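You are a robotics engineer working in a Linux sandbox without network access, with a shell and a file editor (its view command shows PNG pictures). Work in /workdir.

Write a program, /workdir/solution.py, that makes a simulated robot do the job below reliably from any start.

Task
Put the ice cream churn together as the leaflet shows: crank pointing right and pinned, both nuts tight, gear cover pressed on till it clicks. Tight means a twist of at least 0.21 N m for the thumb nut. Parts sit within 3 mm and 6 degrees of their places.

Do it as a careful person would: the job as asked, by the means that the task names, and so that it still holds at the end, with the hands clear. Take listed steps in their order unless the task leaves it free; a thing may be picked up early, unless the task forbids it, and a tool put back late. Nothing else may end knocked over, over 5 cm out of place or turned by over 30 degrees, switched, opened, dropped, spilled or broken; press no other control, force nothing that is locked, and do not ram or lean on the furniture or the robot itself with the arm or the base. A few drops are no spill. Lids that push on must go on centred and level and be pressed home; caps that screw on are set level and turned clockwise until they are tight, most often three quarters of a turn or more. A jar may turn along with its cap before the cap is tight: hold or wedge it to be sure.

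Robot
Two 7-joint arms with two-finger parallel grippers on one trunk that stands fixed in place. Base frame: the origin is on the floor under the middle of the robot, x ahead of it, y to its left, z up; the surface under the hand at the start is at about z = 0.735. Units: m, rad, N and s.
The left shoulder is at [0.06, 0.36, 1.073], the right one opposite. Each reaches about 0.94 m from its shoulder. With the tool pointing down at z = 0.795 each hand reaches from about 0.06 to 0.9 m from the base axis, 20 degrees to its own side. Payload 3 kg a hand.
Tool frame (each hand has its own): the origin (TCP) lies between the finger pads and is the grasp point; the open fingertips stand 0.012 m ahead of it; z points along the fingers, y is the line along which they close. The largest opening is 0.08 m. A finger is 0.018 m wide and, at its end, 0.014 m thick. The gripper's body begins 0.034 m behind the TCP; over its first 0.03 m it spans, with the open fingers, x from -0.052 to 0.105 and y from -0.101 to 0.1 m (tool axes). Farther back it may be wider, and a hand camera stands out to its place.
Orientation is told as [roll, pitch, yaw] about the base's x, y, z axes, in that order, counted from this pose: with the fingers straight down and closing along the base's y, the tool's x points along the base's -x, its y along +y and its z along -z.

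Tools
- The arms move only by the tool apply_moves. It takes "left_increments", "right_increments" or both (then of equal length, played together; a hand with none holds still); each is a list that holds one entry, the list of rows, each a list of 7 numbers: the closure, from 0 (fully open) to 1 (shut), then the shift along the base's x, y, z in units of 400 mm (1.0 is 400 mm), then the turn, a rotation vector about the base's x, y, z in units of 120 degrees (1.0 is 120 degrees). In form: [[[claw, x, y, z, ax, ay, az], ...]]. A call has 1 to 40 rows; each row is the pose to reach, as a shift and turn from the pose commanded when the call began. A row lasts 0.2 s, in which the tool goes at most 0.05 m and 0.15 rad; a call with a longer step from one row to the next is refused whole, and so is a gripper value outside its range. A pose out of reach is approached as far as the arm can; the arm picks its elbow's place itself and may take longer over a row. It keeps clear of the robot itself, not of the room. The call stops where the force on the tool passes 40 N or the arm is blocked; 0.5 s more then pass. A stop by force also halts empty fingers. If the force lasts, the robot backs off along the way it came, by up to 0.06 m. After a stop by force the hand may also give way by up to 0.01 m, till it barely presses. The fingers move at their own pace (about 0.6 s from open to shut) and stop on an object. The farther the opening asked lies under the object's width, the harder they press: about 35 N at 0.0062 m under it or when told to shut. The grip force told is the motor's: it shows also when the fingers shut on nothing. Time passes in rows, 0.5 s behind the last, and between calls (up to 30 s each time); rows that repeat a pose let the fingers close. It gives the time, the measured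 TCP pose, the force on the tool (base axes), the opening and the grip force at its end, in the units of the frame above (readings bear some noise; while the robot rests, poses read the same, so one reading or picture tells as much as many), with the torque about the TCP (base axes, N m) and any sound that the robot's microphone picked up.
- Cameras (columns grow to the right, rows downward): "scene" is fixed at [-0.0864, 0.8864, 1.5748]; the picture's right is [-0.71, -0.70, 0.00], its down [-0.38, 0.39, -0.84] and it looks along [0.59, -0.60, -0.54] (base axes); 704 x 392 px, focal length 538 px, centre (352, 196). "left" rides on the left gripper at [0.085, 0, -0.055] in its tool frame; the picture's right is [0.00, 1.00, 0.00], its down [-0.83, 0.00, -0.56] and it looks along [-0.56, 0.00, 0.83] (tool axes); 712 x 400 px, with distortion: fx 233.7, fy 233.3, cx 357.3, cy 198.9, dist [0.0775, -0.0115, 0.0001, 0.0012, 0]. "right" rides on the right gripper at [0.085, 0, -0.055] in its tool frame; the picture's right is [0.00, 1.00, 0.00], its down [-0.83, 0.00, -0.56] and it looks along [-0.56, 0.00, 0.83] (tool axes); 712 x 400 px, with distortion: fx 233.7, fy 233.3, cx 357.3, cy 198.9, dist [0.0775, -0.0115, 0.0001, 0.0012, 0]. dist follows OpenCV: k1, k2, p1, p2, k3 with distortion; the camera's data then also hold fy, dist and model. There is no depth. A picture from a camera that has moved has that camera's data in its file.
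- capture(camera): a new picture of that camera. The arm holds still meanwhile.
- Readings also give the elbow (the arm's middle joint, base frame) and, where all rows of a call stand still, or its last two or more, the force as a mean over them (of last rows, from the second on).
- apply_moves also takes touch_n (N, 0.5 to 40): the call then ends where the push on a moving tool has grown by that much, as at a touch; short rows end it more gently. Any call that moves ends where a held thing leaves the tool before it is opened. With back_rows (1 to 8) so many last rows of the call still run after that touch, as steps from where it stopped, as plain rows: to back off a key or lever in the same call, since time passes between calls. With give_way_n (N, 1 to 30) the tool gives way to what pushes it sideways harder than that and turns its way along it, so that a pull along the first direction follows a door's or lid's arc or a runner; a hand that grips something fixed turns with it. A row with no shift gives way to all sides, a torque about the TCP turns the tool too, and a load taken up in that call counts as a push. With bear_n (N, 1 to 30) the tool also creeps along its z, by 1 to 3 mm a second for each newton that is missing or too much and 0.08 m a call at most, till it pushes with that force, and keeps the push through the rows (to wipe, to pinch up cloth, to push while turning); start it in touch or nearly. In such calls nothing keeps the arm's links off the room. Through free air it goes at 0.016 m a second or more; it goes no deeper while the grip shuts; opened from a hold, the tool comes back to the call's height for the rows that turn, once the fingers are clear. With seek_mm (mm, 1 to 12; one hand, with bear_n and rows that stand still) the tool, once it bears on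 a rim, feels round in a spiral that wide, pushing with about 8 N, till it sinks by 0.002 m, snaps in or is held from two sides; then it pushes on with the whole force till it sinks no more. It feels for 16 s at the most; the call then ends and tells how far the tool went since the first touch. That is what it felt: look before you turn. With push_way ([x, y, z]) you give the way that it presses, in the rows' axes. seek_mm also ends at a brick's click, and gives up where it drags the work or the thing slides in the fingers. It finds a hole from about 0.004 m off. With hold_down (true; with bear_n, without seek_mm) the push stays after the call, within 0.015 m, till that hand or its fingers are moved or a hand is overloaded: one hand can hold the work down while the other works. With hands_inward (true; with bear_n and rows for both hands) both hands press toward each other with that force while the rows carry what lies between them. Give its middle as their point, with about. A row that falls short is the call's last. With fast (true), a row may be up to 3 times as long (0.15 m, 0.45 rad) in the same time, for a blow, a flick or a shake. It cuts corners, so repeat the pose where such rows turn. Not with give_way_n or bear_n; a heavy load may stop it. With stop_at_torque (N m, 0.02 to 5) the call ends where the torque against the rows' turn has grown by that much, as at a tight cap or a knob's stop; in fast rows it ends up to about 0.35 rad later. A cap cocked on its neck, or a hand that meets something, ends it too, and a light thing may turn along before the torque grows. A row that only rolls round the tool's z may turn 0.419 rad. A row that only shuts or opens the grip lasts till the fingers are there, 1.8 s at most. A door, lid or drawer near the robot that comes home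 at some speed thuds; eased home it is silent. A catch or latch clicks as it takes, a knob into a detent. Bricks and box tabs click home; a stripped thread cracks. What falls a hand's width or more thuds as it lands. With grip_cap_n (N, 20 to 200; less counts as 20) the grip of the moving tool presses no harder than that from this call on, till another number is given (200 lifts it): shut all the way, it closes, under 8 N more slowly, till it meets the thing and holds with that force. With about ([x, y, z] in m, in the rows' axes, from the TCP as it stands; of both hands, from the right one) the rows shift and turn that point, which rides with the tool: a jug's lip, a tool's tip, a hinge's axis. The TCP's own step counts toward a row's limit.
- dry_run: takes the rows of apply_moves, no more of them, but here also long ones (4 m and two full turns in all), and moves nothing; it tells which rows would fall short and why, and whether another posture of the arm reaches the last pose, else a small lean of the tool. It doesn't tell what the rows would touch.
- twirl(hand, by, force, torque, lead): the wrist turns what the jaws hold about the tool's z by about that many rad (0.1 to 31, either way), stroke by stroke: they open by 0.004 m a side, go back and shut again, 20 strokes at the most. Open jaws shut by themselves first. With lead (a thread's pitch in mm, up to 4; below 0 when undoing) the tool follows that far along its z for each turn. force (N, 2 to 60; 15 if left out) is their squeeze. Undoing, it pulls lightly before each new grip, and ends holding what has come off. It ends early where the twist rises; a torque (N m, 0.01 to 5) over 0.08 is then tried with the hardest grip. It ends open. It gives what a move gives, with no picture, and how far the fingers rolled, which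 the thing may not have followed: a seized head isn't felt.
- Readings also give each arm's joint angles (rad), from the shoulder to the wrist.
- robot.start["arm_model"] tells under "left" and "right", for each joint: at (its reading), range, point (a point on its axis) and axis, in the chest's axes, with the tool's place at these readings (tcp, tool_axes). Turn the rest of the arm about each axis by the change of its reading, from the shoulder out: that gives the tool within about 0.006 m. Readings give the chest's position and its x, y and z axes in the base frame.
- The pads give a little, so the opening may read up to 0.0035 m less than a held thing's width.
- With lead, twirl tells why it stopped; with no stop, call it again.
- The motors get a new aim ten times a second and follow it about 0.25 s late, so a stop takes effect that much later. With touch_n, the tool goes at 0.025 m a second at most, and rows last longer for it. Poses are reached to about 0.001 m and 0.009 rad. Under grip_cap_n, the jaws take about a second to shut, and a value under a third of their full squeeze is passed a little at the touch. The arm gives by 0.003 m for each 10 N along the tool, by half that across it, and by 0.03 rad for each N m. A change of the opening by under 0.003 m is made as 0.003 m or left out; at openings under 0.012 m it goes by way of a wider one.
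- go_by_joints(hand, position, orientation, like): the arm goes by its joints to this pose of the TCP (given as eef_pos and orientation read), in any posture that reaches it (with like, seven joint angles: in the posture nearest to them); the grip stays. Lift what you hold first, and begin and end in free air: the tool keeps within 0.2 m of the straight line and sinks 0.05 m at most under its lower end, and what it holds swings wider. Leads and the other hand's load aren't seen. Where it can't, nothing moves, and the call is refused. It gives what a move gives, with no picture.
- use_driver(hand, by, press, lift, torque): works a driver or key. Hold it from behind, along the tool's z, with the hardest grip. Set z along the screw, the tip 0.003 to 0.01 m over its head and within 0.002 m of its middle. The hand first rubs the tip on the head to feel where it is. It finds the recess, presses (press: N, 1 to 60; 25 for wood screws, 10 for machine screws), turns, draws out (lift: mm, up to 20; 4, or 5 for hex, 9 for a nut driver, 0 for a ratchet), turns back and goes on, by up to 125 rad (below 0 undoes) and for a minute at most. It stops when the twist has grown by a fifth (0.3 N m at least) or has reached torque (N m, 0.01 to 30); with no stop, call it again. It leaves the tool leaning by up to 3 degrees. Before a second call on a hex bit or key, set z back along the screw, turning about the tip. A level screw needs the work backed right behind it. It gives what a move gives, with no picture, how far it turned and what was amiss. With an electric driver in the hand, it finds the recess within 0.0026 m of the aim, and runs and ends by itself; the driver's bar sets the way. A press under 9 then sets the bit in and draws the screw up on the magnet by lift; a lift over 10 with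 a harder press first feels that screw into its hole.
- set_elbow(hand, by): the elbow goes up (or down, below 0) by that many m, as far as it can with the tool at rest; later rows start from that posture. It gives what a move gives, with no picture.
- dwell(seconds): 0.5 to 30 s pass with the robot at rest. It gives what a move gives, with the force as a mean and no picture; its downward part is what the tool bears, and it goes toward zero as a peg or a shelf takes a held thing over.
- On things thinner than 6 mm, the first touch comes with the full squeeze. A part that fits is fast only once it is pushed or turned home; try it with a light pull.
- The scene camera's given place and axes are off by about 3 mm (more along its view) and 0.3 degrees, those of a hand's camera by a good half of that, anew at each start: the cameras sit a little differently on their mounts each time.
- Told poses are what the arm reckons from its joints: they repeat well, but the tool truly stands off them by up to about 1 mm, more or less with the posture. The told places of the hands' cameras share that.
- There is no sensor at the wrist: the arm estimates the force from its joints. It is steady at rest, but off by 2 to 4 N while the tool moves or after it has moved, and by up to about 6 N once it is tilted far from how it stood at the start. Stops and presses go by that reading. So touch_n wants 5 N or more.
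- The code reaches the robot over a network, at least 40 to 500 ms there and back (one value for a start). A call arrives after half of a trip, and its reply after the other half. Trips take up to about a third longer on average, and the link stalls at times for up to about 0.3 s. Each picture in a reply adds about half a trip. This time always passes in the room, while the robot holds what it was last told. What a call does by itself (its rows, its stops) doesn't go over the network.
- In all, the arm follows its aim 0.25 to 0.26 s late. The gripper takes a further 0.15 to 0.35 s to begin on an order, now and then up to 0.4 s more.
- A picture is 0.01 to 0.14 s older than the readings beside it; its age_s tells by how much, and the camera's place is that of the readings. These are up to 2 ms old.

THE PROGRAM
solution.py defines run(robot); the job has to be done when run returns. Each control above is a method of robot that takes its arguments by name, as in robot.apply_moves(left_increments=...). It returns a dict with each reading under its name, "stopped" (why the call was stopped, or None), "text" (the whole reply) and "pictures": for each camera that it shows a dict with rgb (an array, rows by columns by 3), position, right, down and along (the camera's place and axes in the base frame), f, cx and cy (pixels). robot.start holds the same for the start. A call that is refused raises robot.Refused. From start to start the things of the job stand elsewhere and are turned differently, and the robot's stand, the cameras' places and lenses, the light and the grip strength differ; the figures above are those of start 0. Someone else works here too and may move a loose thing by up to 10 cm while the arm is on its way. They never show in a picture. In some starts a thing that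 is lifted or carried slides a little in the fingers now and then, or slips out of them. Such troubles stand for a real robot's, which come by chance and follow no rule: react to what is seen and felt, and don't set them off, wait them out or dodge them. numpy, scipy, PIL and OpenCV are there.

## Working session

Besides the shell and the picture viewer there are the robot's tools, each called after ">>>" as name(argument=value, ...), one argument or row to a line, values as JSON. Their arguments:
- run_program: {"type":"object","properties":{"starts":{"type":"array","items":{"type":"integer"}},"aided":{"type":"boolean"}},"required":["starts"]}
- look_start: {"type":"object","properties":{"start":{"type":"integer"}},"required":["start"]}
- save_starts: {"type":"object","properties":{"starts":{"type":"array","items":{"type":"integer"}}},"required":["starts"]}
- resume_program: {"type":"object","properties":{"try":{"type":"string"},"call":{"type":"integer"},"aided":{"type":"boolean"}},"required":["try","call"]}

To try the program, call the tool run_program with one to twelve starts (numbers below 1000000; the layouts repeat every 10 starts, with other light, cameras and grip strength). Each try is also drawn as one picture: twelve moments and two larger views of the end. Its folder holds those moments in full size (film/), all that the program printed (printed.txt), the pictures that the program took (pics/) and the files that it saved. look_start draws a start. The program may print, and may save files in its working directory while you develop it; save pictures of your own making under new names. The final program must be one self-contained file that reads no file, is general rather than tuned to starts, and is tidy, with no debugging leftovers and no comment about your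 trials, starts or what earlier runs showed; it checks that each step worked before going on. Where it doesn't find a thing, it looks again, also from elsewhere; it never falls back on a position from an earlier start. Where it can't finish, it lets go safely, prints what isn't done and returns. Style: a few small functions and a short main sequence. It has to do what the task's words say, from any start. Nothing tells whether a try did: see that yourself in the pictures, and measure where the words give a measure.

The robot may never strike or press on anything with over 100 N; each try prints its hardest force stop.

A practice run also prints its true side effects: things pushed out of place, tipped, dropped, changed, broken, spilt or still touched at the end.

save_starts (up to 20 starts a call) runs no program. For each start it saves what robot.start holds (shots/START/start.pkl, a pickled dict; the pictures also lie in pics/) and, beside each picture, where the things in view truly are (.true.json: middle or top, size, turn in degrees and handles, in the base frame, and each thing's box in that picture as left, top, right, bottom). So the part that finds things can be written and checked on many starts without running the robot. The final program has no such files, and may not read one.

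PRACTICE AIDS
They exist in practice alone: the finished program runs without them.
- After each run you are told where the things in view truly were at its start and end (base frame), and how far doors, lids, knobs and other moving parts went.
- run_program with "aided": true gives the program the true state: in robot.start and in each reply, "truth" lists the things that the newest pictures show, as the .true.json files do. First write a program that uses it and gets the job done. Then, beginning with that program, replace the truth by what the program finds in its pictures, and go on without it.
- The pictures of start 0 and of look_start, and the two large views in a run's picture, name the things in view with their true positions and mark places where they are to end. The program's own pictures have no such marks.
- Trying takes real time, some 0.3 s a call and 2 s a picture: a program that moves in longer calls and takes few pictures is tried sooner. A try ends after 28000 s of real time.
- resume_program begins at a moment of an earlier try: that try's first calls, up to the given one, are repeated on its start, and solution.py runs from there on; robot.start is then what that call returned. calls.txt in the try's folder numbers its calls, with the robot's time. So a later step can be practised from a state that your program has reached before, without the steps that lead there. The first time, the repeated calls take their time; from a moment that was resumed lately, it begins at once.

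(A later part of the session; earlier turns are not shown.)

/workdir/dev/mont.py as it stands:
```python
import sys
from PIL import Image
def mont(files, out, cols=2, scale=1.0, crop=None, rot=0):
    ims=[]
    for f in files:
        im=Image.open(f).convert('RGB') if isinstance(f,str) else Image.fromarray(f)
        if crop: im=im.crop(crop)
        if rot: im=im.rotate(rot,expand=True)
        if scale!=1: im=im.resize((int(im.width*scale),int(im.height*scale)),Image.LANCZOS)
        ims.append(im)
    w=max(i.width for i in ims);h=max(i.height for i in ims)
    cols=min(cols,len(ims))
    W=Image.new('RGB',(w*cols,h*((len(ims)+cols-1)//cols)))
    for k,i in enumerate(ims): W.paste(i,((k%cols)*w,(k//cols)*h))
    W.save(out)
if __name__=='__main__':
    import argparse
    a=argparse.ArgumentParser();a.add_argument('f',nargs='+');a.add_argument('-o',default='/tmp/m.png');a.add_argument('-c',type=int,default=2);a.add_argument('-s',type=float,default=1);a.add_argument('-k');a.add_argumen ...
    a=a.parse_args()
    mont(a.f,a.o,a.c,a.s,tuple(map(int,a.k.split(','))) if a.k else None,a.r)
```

>>> run_program(
  starts=[8],
  aided=true,
)

```text
start 8: the program ran to its end; ended at 70 s after 66 calls; force stops 1, the hardest at 40 N; side effects: none; picture: runs/005_start8/film.png
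truly, at the start (base frame, m): churn tub middle [0.78, 0.097, 0.809], turned -82.0 degrees; cream can middle [0.845, 0.28, 0.784], turned -92.0 degrees; churn dasher middle [0.856, 0.41, 0.799], turned -104.0 degrees; can lid middle [0.745, 0.285, 0.746], turned -90.0 degrees; freezer pack middle [0.772, 0.439, 0.79], turned -93.0 degrees; freezer pack middle [0.644, 0.401, 0.79], turned -106.0 degrees; gear frame middle [0.861, -0.168, 0.745], turned -91.0 degrees; drive gear middle [0.74, -0.267, 0.748], turned -69.0 degrees; churn crank middle [0.686, -0.129, 0.747], turned -89.0 degrees; crank pin middle [0.625, -0.065, 0.753], turned -90.0 degrees; thumb nut middle [0.666, 0.297, 0.744], turned -86.0 degrees; thumb nut middle [0.621, 0.13, 0.744], turned -105.0 degrees; gear cover middle [0.594, -0.194, 0.747], turned -62.0 degrees; leaflet middle [1.023, 0.231, 0.868], turned -87.0 degrees
truly, at the end (base frame, m): churn tub middle [0.779, 0.097, 0.809], turned -79.0 degrees; cream can middle [0.845, 0.28, 0.784], turned -92.0 degrees; churn dasher middle [0.856, 0.41, 0.799], turned -104.0 degrees; can lid middle [0.745, 0.285, 0.746], turned -90.0 degrees; freezer pack middle [0.772, 0.439, 0.79], turned -93.0 degrees; freezer pack middle [0.644, 0.401, 0.79], turned -106.0 degrees; gear frame middle [0.861, -0.168, 0.745], turned -91.0 degrees; drive gear middle [0.74, -0.267, 0.748], turned -69.0 degrees; churn crank middle [0.756, -0.077, 0.747], turned -90.0 degrees; crank pin middle [0.625, -0.065, 0.753], turned -90.0 degrees; thumb nut middle [0.666, 0.297, 0.744], turned -86.0 degrees; thumb nut middle [0.621, 0.13, 0.744], turned -105.0 degrees; gear cover middle [0.594, -0.194, 0.747], turned -62.0 degrees; leaflet middle [1.023, 0.231, 0.868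], turned -87.0 degrees
0.08 q [0.237, 0.241, 0.136, 2.087, -0.044, 0.817, 0.403] t 44.0
left go [0.7   0.097 0.93 ] st 0.607 err mm [0.1 1.1 1.2] deg [-0.    0.17  0.17] F [-0.1, -0.2, -0.8] w 0.08 q [0.284, 0.585, 0.126, 1.602, -0.082, 0.963, 0.44] t 45.9
left go [0.76  0.097 0.93 ] st 0.663 err mm [ 0.  -1.4 -0.5] deg [ 0.    0.23 -0.29] F [-0.2, -0.8, -0.9] w 0.08 q [0.283, 0.787, 0.113, 1.26, -0.089, 1.101, 0.396] t 47.7
left go [0.82  0.097 0.93 ] st 0.685 err mm [ 1.2  0.6 -0.3] deg [0.   0.03 0.  ] F [-0.2, 1.6, 0.9] w 0.08 q [0.298, 0.913, 0.072, 1.082, -0.138, 0.988, 0.405] t 49.5
left go [0.82 0.28 0.92] st 0.678 err mm [-0.6  0.9 -0.6] deg [ 0.   -0.29  0.17] F [-0.4, -0.9, -0.6] w 0.08 q [0.056, 0.857, 0.075, 1.164, -0.063, 1.117, 0.136] t 51.4
left go [0.82 0.41 0.92] st 0.676 err mm [ 0.3 -1.   0.4] deg [-0.29  0.11  0.  ] F [-0.2, -0.3, 0.7] w 0.08 q [-0.101, 0.853, 0.054, 1.164, -0.04, 1.126, -0.049] t 52.9
left go [0.72 0.42 0.92] st 0.577 err mm [-0.4  0.6  0.1] deg [0.4 0.  0. ] F [-0.5, -0.6, 0.8] w 0.08 q [-0.133, 0.51, 0.049, 1.752, -0.04, 0.878, -0.065] t 54.3
left go [0.66 0.42 0.9 ] st 0.516 err mm [ 0.1 -0.1  0.2] deg [ 0.   -0.17  0.  ] F [0.4, 0.5, 0.0] w 0.08 q [-0.15, 0.384, 0.051, 2.019, -0.028, 0.737, -0.082] t 55.3
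left go [0.66 0.42 1.  ] st 0.532 err mm [ 0.2 -0.3 -0.1] deg [ 0.29 -0.   -0.3 ] F [0.6, -0.7, -0.7] w 0.08 q [-0.344, 0.243, 0.262, 1.951, -0.082, 0.958, -1.62] t 58.4
left go [0.7  0.42 1.  ] st 0.468 err mm [-0.5  0.1 -0.3] deg [0.1  0.09 0.15] F [-0.3, 0.6, -0.6] w 0.08 q [-0.595, 0.232, 0.489, 2.201, -0.18, 0.218, -3.122] t 62.1
left go [0.7309 0.43   0.9019] st 0.489 err mm [ 0.4 -0.1  0.9] deg [-0.1  -0.21 -0.21] F [0.1, -0.3, -1.1] w 0.08 q [-0.386, 0.506, 0.225, 2.105, -0.403, -0.045, -2.958] t 64.0
SHOT pack 60
left go [0.8168 0.41   0.8949] st 0.573 err mm [-0.5 -0.7 -0.3] deg [-0.14  0.2   0.22] F [0.1, 0.8, 0.1] w 0.08 q [-0.298, 0.709, 0.218, 1.758, -0.398, 0.112, -2.929] t 65.5
SHOT dasher 62
left go [0.8058 0.28   0.89  ] st 0.565 err mm [-0.   0.3  0.4] deg [0.09 0.31 0.16] F [0.0, 0.8, -0.1] w 0.08 q [0.072, 0.679, -0.003, 1.785, -0.424, 0.098, -2.66] t 67.1
SHOT can 64
left go [0.8  0.2  0.98] st 0.572 err mm [ 0.3  1.  -0.5] deg [0.05 0.11 0.15] F [0.9, 0.9, 0.0] w 0.08 q [0.183, 0.536, 0.016, 1.758, -0.428, 0.297, -2.567] t 68.5
left go [0.7409 0.097  0.9259] st 0.548 err mm [-0.  -0.9 -0.4] deg [ 0.14 -0.32 -0.28] F [1.0, 0.1, -1.2] w 0.08 q [0.524, 0.567, -0.195, 1.854, -0.574, 0.204, -2.225] t 70.0
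SHOT tub 67
```

```bash
cd /workdir/runs/005_start8/; grep -B2 -A2 STOPPED printed.txt | cut -c1-250; grep SHOT printed.txt | tr '\n' ' '; cd pics; ls *.png | tr '\n' ' '; python3 /workdir/dev/mont.py $(ls *right.png | tail -n +2)
```

```text
left go [0.6357 0.13   0.7924] st 0.537 err mm [ 0.4 -0.3  1. ] deg [0.   0.   0.11] F [0.9, -0.5, -0.6] w 0.08 q [0.286, 0.641, 0.093, 1.927, -0.101, 0.579, 0.447] t 41.2
SHOT nut 39
STOPPED stopped in row 3 (left hand): the force on the tool passed its limit at 40 N (the readings are from after the stop); the commanded pose is now the measured one
left go [0.6547 0.13   0.79  ] st 0.642 err mm [-16.8  -0.6   2.5] deg [ -0.05 -19.9   -0.28] F [0.3, -0.2, -2.3] w 0.08 q [0.26, 0.672, 0.12, 1.85, -0.068, 0.707, 0.405] t 42.3
SHOT nut 41
SHOT gear cover 4 SHOT gear cover 6 SHOT drive gear 9 SHOT drive gear 11 SHOT churn crank 14 SHOT churn crank 16 SHOT crank pin 19 SHOT crank pin 21 SHOT crank 23 SHOT frame 26 SHOT frame 28 SHOT frame 30 SHOT lid 34 SHOT lid 36 SHOT nut 39 SHOT nut 41 SHOT pack 60 SHOT dasher 62 SHOT can 64 SHOT tub 67 000_left.png 000_right.png 000_scene.png 003_right.png 005_right.png 009_right.png 011_right.png 015_right.png 017_right.png 021_right.png 023_right.png 026_right.png 029_right.png 031_right.png 034_right.png 038_left.png 041_left.png 044_left.png 047_left.png 050_left.png 053_left.png 055_left.png 057_left.png 060_left.png 062_left.png 064_left.png 070_left.png 072_left.png 074_left.png 078_left.png 
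```

View /tmp/m.png

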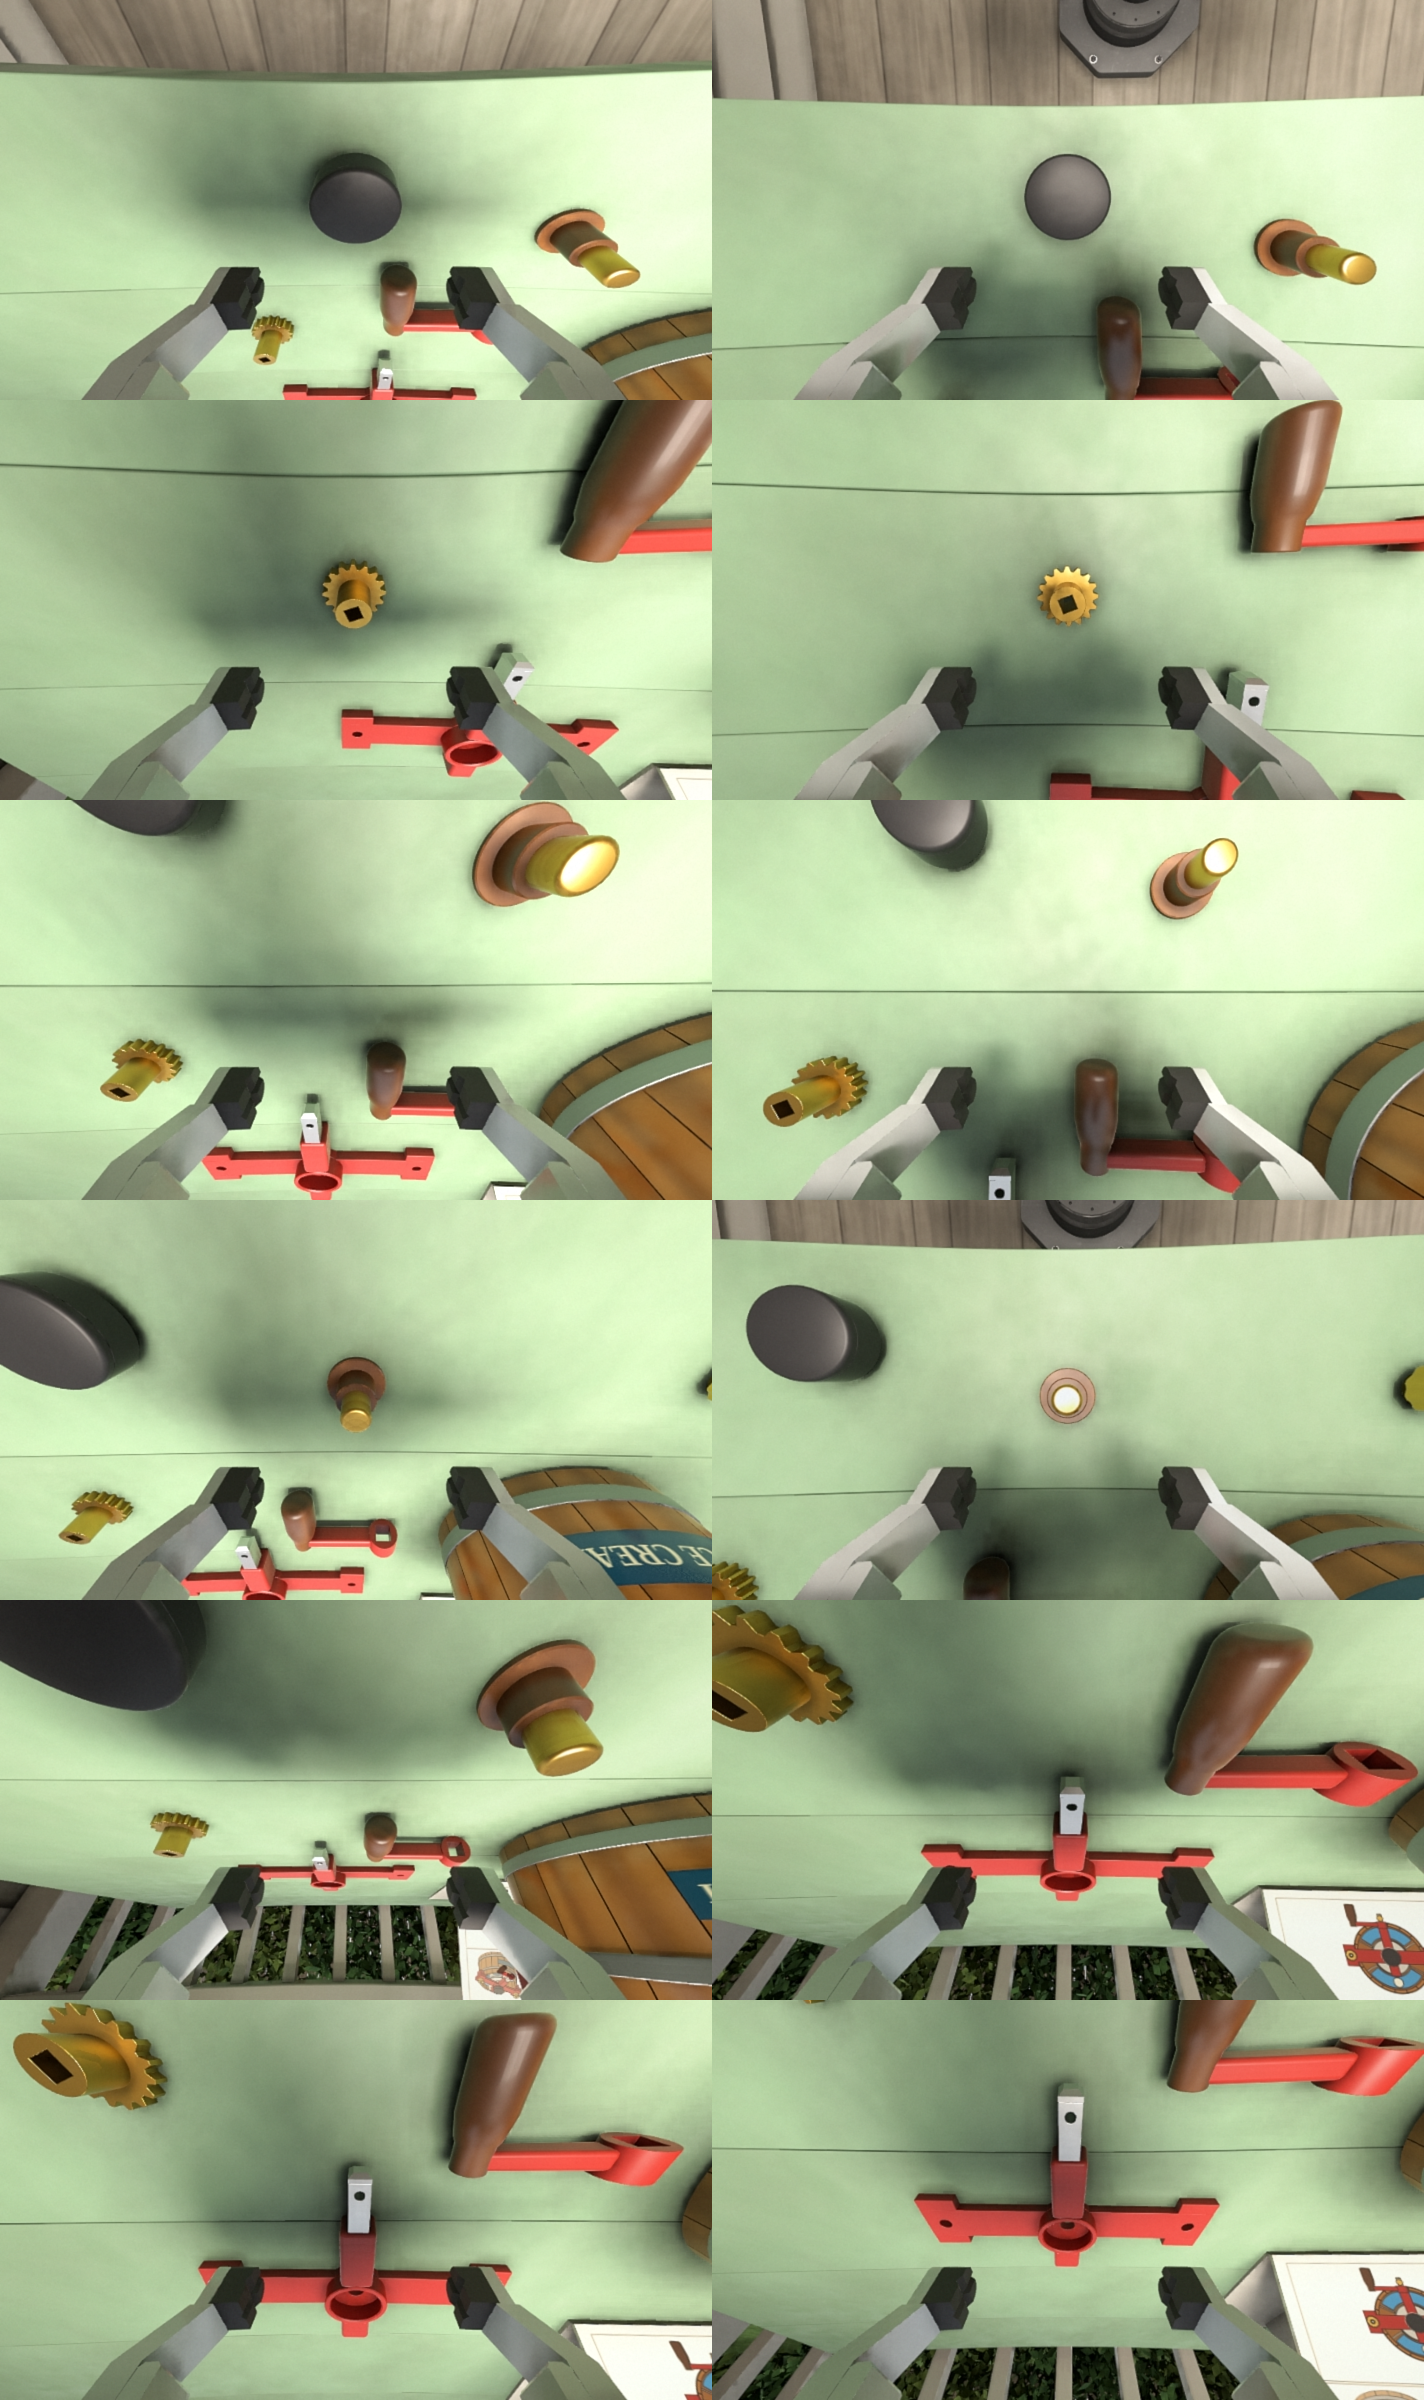

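```bash
cd /workdir/runs/005_start8/pics; python3 /workdir/dev/mont.py 038_left.png 041_left.png 044_left.png 050_left.png 053_left.png 055_left.png 057_left.png 060_left.png 064_left.png 070_left.png 072_left.png 078_left.png
```

```text
(no output)
```

View /tmp/m.png

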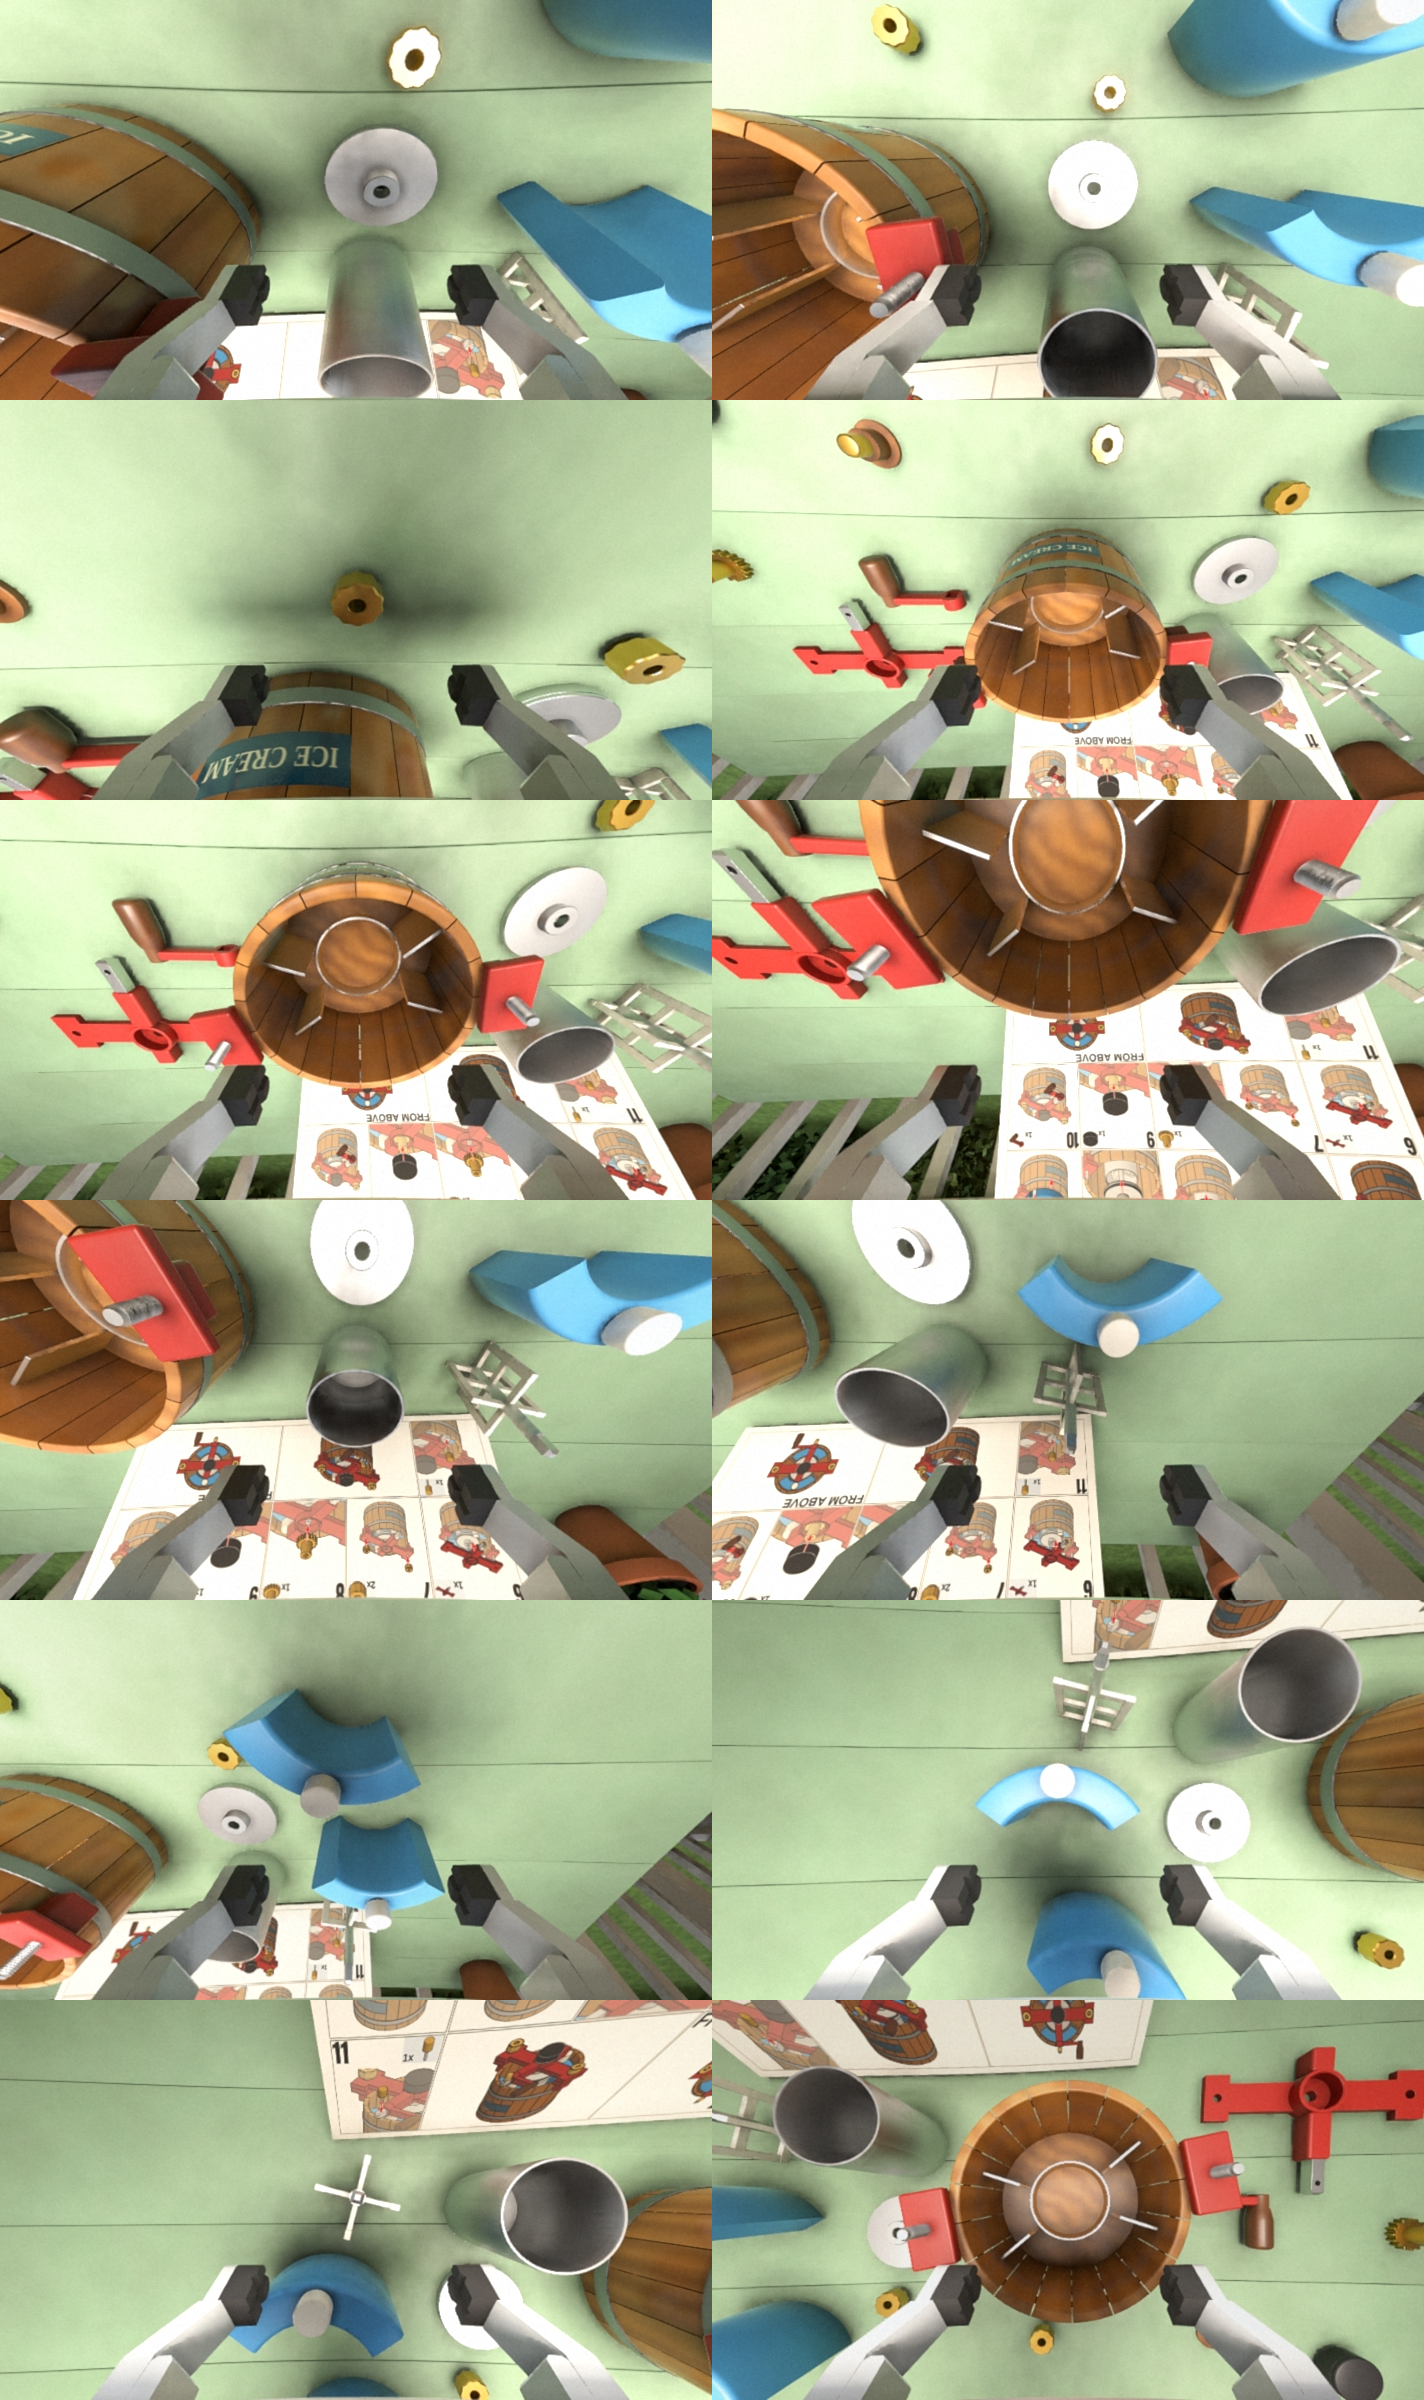

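```bash
cd /workdir && cat > dev/camtools.py <<'EOF'
import numpy as np, json, cv2
from PIL import Image
class Cam:
    def __init__(s, path):
        path = path.replace('.png', '')
        d = json.load(open(path + '.json'))
        s.d = d
        s.rgb = np.array(Image.open(path + '.png').convert('RGB'))
        s.c = np.array(d['position']); A = np.array([d['right'], d['down'], d['along']])
        u, _, vt = np.linalg.svd(A); s.A = u @ vt
        s.f = np.array([d['f'], d.get('fy', d['f'])]); s.pp = np.array([d['cx'], d['cy']])
        s.k = np.array(d.get('dist', [0] * 5), float)
    def proj(s, P):
        q = (np.asarray(P, float) - s.c) @ s.A.T
        x, y = q[..., 0] / q[..., 2], q[..., 1] / q[..., 2]
        r2 = x * x + y * y
        k1, k2, p1, p2, k3 = s.k
        g = 1 + k1 * r2 + k2 * r2 ** 2 + k3 * r2 ** 3
        return np.stack([x * g + 2 * p1 * x * y + p2 * (r2 + 2 * x * x), y * g + p1 * (r2 + 2 * y * y) + 2 * p2 * x * y], -1) * s.f + s.pp
    def ray(s, uv):
        K = np.array([[s.f[0], 0, s.pp[0]], [0, s.f[1], s.pp[1]], [0, 0, 1]])
        n = cv2.undistortPointsIter(np.array(uv, float).reshape(-1, 1, 2), K, s.k, None, None, (3, 50, 1e-9)).reshape(-1, 2)
        return np.c_[n, np.ones(len(n))] @ s.A
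    def hit(s, uv, z):
        r = s.ray(uv); return s.c + r * ((z - s.c[2]) / r[:, 2])[:, None]
    def ortho(s, o, half, ppm=8, yaw=0, U=None, V=None, grid=0.005):
        """plane picture about o; right = U, up = V"""
        a = np.radians(yaw)
        U = np.array([np.cos(a), np.sin(a), 0]) if U is None else np.array(U)
        V = np.array([-np.sin(a), np.cos(a), 0]) if V is None else np.array(V)
        hx, hy = (half, half) if np.isscalar(half) else half
        nx, ny = int(hx * 1000 * ppm), int(hy * 1000 * ppm)
        X, Y = np.meshgrid(np.arange(-nx, nx + 1) / ppm / 1000, -np.arange(-ny, ny + 1) / ppm / 1000)
        uv = s.proj(np.array(o) + X[..., None] * U + Y[..., None] * V).astype(np.float32)
        im = cv2.remap(s.rgb, uv[..., 0], uv[..., 1], cv2.INTER_CUBIC)
        if grid:
            g = grid * 1000 * ppm
            for i in range(-60, 61):
                for j in range(-60, 61):
                    p = (int(nx + i * g), int(ny + j * g))
                    if 0 <= p[0] < im.shape[1] and 0 <= p[1] < im.shape[0]:
                        cv2.circle(im, p, 1, (255, 0, 255) if (i == 0 or j == 0) else (0, 60, 255), -1)
        return im
def tri(cams, uvs):
    M = np.zeros((3, 3)); b = np.zeros(3)
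    for c, uv in zip(cams, uvs):
        r = c.ray(uv)[0]; r /= np.linalg.norm(r); Q = np.eye(3) - np.outer(r, r); M += Q; b += Q @ c.c
    P = np.linalg.solve(M, b)
    return P, [np.round(c.proj(P) - uv, 1) for c, uv in zip(cams, uvs)]
EOF
python3 - <<'EOF'
import sys; sys.path.insert(0,'/workdir/dev')
from camtools import *; from mont import mont
d='/workdir/runs/005_start8/pics/'
ims=[]
for n in ['053_left','078_left']:
    c=Cam(d+n)
    ims.append(c.ortho([0.779,0.097,0.863],(0.12,0.095),5.5,yaw=-79,grid=0.01))
mont(ims,'/tmp/m.png',1)
EOF
```

```text
(no output)
```

View /tmp/m.png

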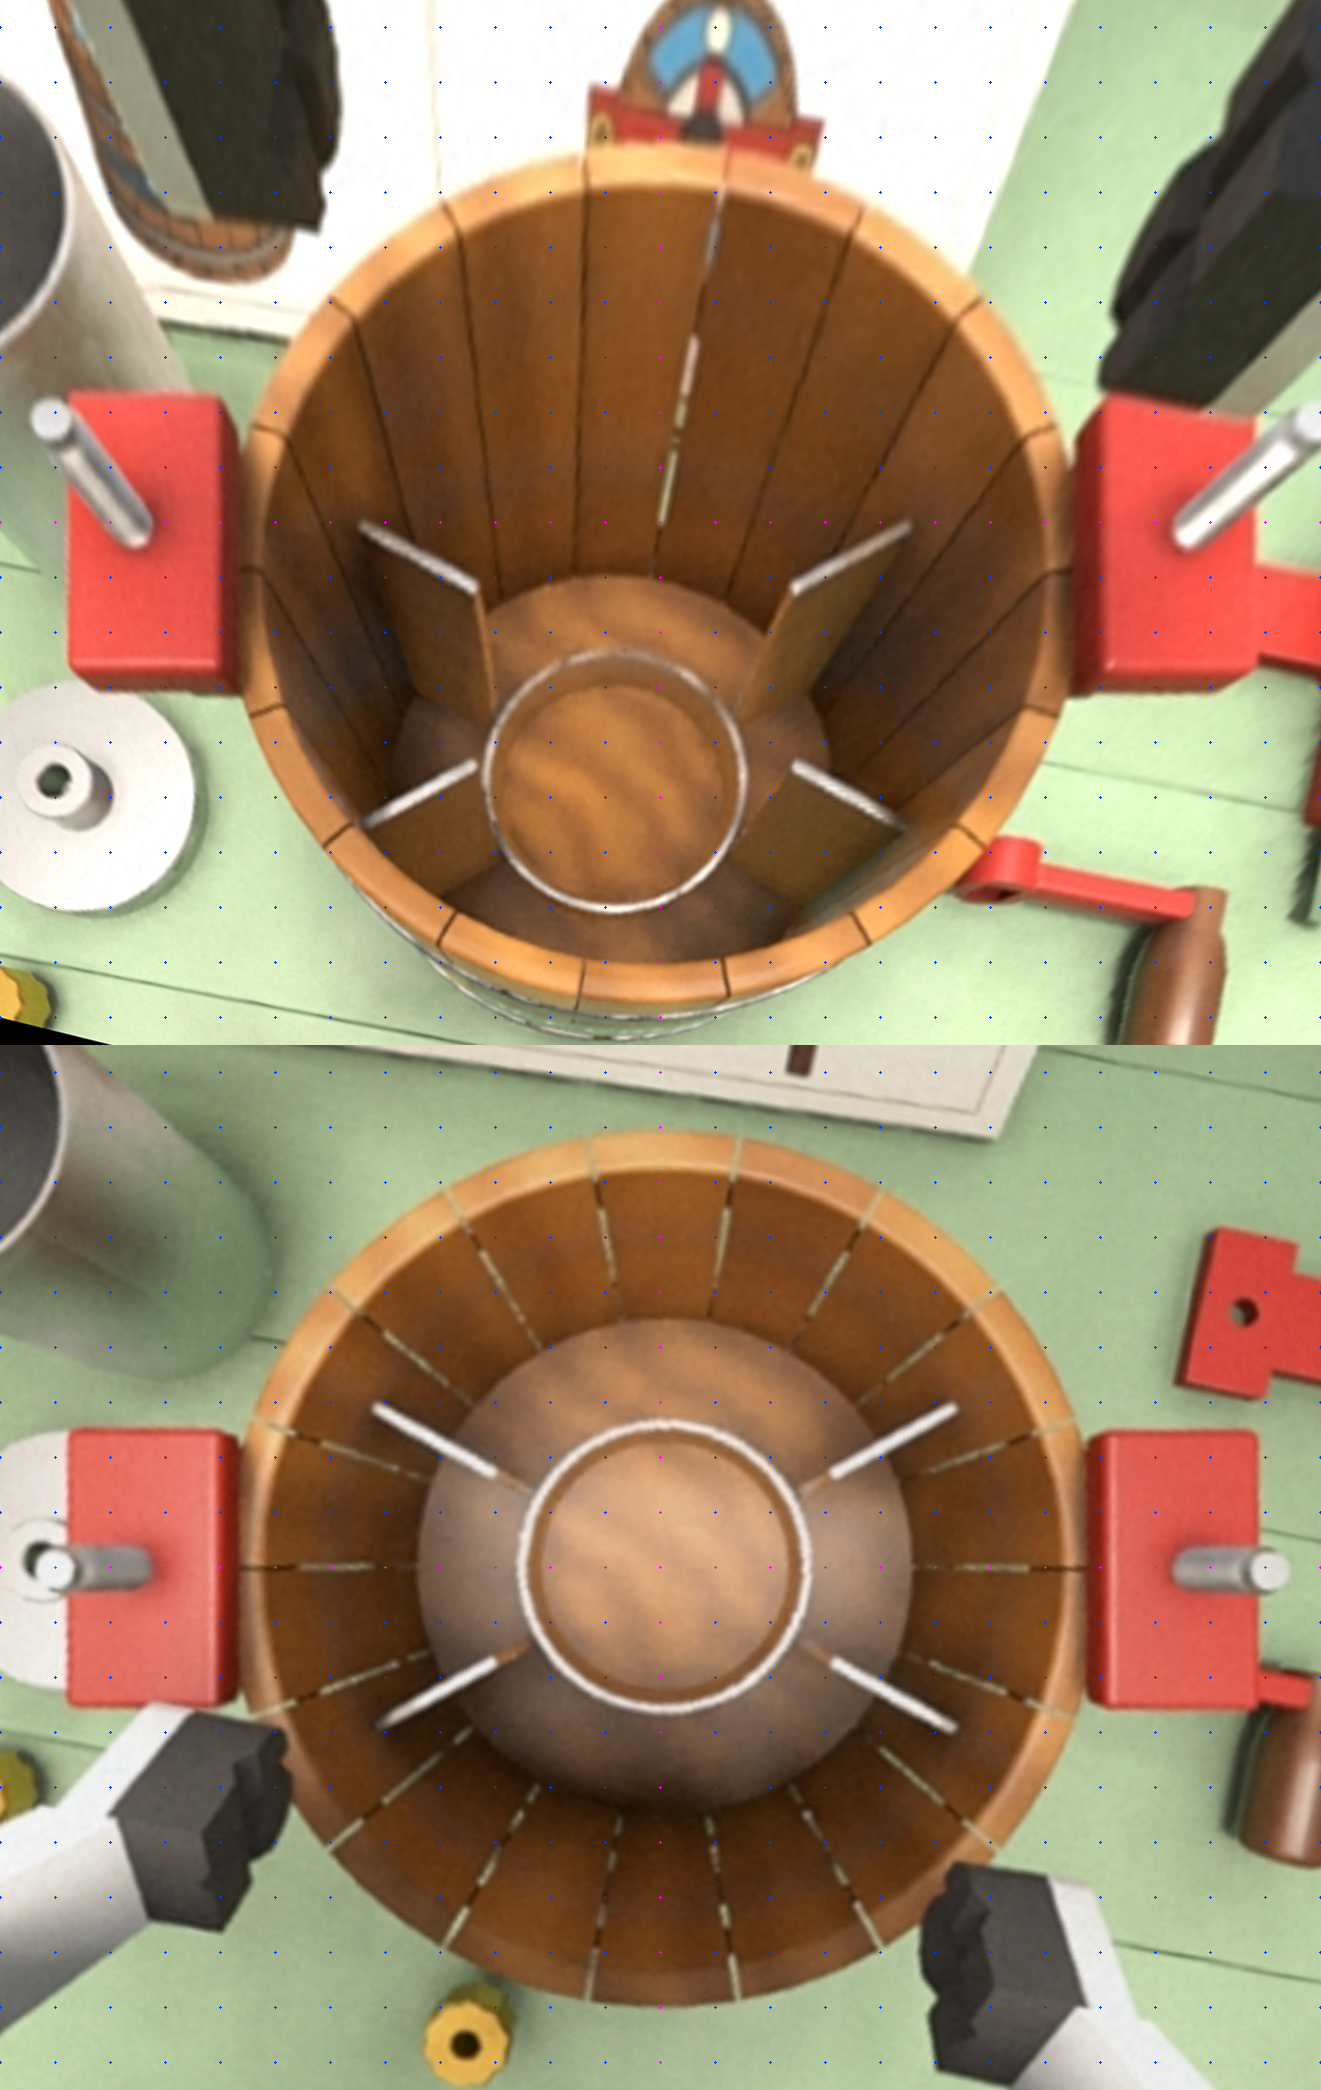

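```bash
cd /workdir && python3 - <<'EOF'
import sys; sys.path.insert(0,'/workdir/dev')
from camtools import *; from mont import mont
np.set_printoptions(precision=1,suppress=True)
d='/workdir/runs/005_start8/pics/'
cs=[Cam(d+n) for n in ['053_left','078_left']]
o=np.array([0.779,0.097,0.863]);a=np.radians(-79);U=np.array([np.cos(a),np.sin(a),0]);V=np.array([-np.sin(a),np.cos(a),0])
def T(name,p,q):
    P1=o+((p[0]-660)*U-(p[1]-522)*V)/5500;P2=o+((q[0]-660)*U-(q[1]-1567)*V)/5500
    P,e=tri(cs,[cs[0].proj(P1),cs[1].proj(P2)])
    print(name,np.array([(P-o)@U,(P-o)@V,P[2]-0.735])*1000,e)
T('stud l',(50,417),(57,1567));T('stud r',(1312,425),(1268,1572))
T('ear',(70,392),(68,1430));T('ear',(70,665),(68,1705));T('ear',(220,398),(220,1430));T('ear',(1255,672),(1258,1708))
T('fin in',(474,587),(495,1474));T('fin out',(360,525),(375,1408));T('fin in',(795,587),(832,1474));T('fin out',(910,525),(955,1408))
T('ring',(485,780),(522,1567));T('ring',(745,780),(808,1567))
T('rim out',(657,143),(665,1131));T('rim in',(657,185),(665,1168));T('rim out',(655,1003),(665,2005));T('rim in',(655,963),(665,1968))
T('floor',(612,575),(665,1318))
ims=[]
for n in ['034_right','031_right']:
    ims.append(Cam(d+n).ortho([0.861,-0.168,0.743],(0.125,0.09),5.5,yaw=-91,grid=0.01))
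mont(ims,'/tmp/m.png',1)
EOF
```

```text
stud l [-96.3   0.1 147.1] [array([-0.5, -0.1]), array([-0.5,  0.1])]
stud r [ 97.4  -0.7 146.8] [array([ 0., -0.]), array([0., 0.])]
ear [-108.4   25.1  126.6] [array([0.3, 0.1]), array([ 0.3, -0. ])]
ear [-108.2  -25.3  126.9] [array([0.3, 0. ]), array([ 0.3, -0.1])]
ear [-81.4  25.3 125.3] [array([0., 0.]), array([ 0., -0.])]
ear [110.2 -26.  125.9] [array([ 0.1, -0. ]), array([0.1, 0. ])]
fin in [-39.2  21.6  82.6] [array([-0.1, -0. ]), array([-0.1,  0. ])]
fin out [-67.5  37.1  82.5] [array([-0.2, -0. ]), array([-0.2,  0. ])]
fin in [40.3 21.4 82.9] [array([ 0.4, -0. ]), array([0.4, 0. ])]
fin out [69.1 37.  82.7] [array([ 0.3, -0. ]), array([0.3, 0. ])]
ring [-42.6  -0.6  24.9] [array([0., 0.]), array([ 0., -0.])]
ring [44.1 -0.7 25.3] [array([ 0.4, -0. ]), array([0.4, 0. ])]
rim out [  1.   85.  116.5] [array([0.2, 0. ]), array([0.2, 0. ])]
rim in [  1.1  78.3 115.3] [array([0.3, 0. ]), array([0.4, 0. ])]
rim out [  0.9 -86.  115.7] [array([0.1, 0. ]), array([0., 0.])]
rim in [  0.8 -78.2 116.8] [array([-0.1, -0. ]), array([-0.1, -0. ])]
floor [ 0.8 78.3 11.4] [array([0.2, 0. ]), array([0.3, 0. ])]
```

View /tmp/m.png

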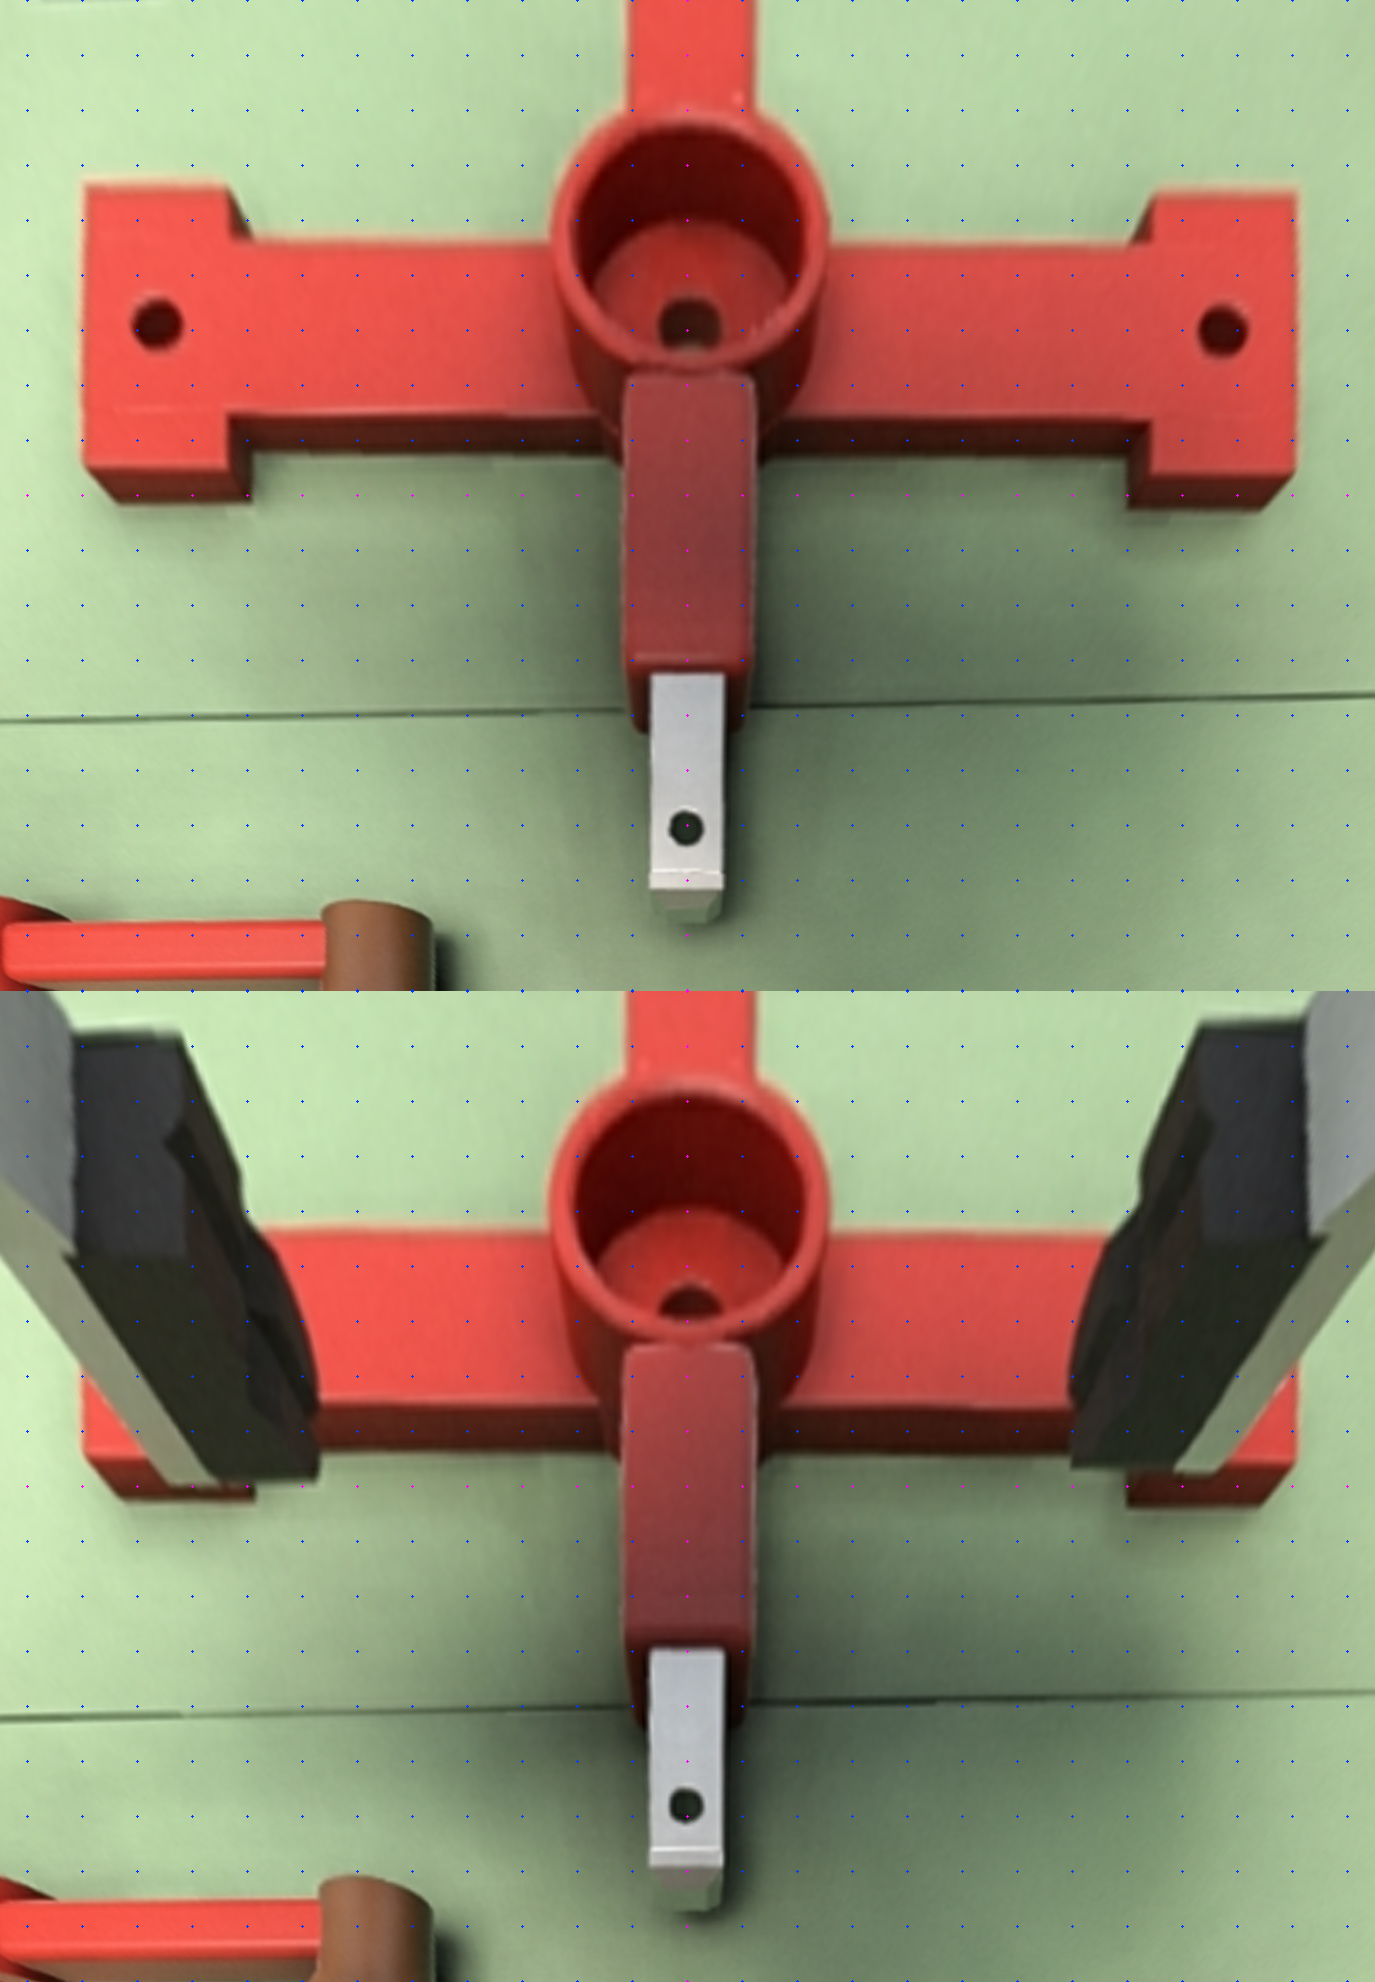

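```bash
cd /workdir && python3 - <<'EOF'
import sys; sys.path.insert(0,'/workdir/dev')
from camtools import *; from mont import mont
d='/workdir/runs/005_start8/pics/'
ims=[]
O=lambda n,o,h,ppm,**k: ims.append(Cam(d+n).ortho(o,h,ppm,**k))
O('011_right',[0.74,-0.267,0.761],0.023,10,yaw=-69)
O('009_right',[0.74,-0.267,0.761],0.023,10,yaw=-69)
O('031_right',[0.74,-0.267,0.750],0.023,10,U=[-0.6,0.8,0],V=[0,0,1])
O('023_right',[0.625,-0.065,0.771],0.023,10,yaw=-90)
O('026_right',[0.625,-0.065,0.755],0.023,10,U=[0.75,-0.66,0],V=[0,0,1])
O('044_left',[0.621,0.13,0.753],0.023,10,yaw=-90)
O('072_left',[0.856,0.41,0.863],0.023,10,yaw=-104)
O('060_left',[0.856,0.41,0.845],0.023,10,U=[0,-1,0],V=[0,0,1])
O('057_left',[0.745,0.285,0.757],0.023,10,yaw=-90)
mont(ims,'/tmp/m.png',3)
EOF
```

```text
(no output)
```

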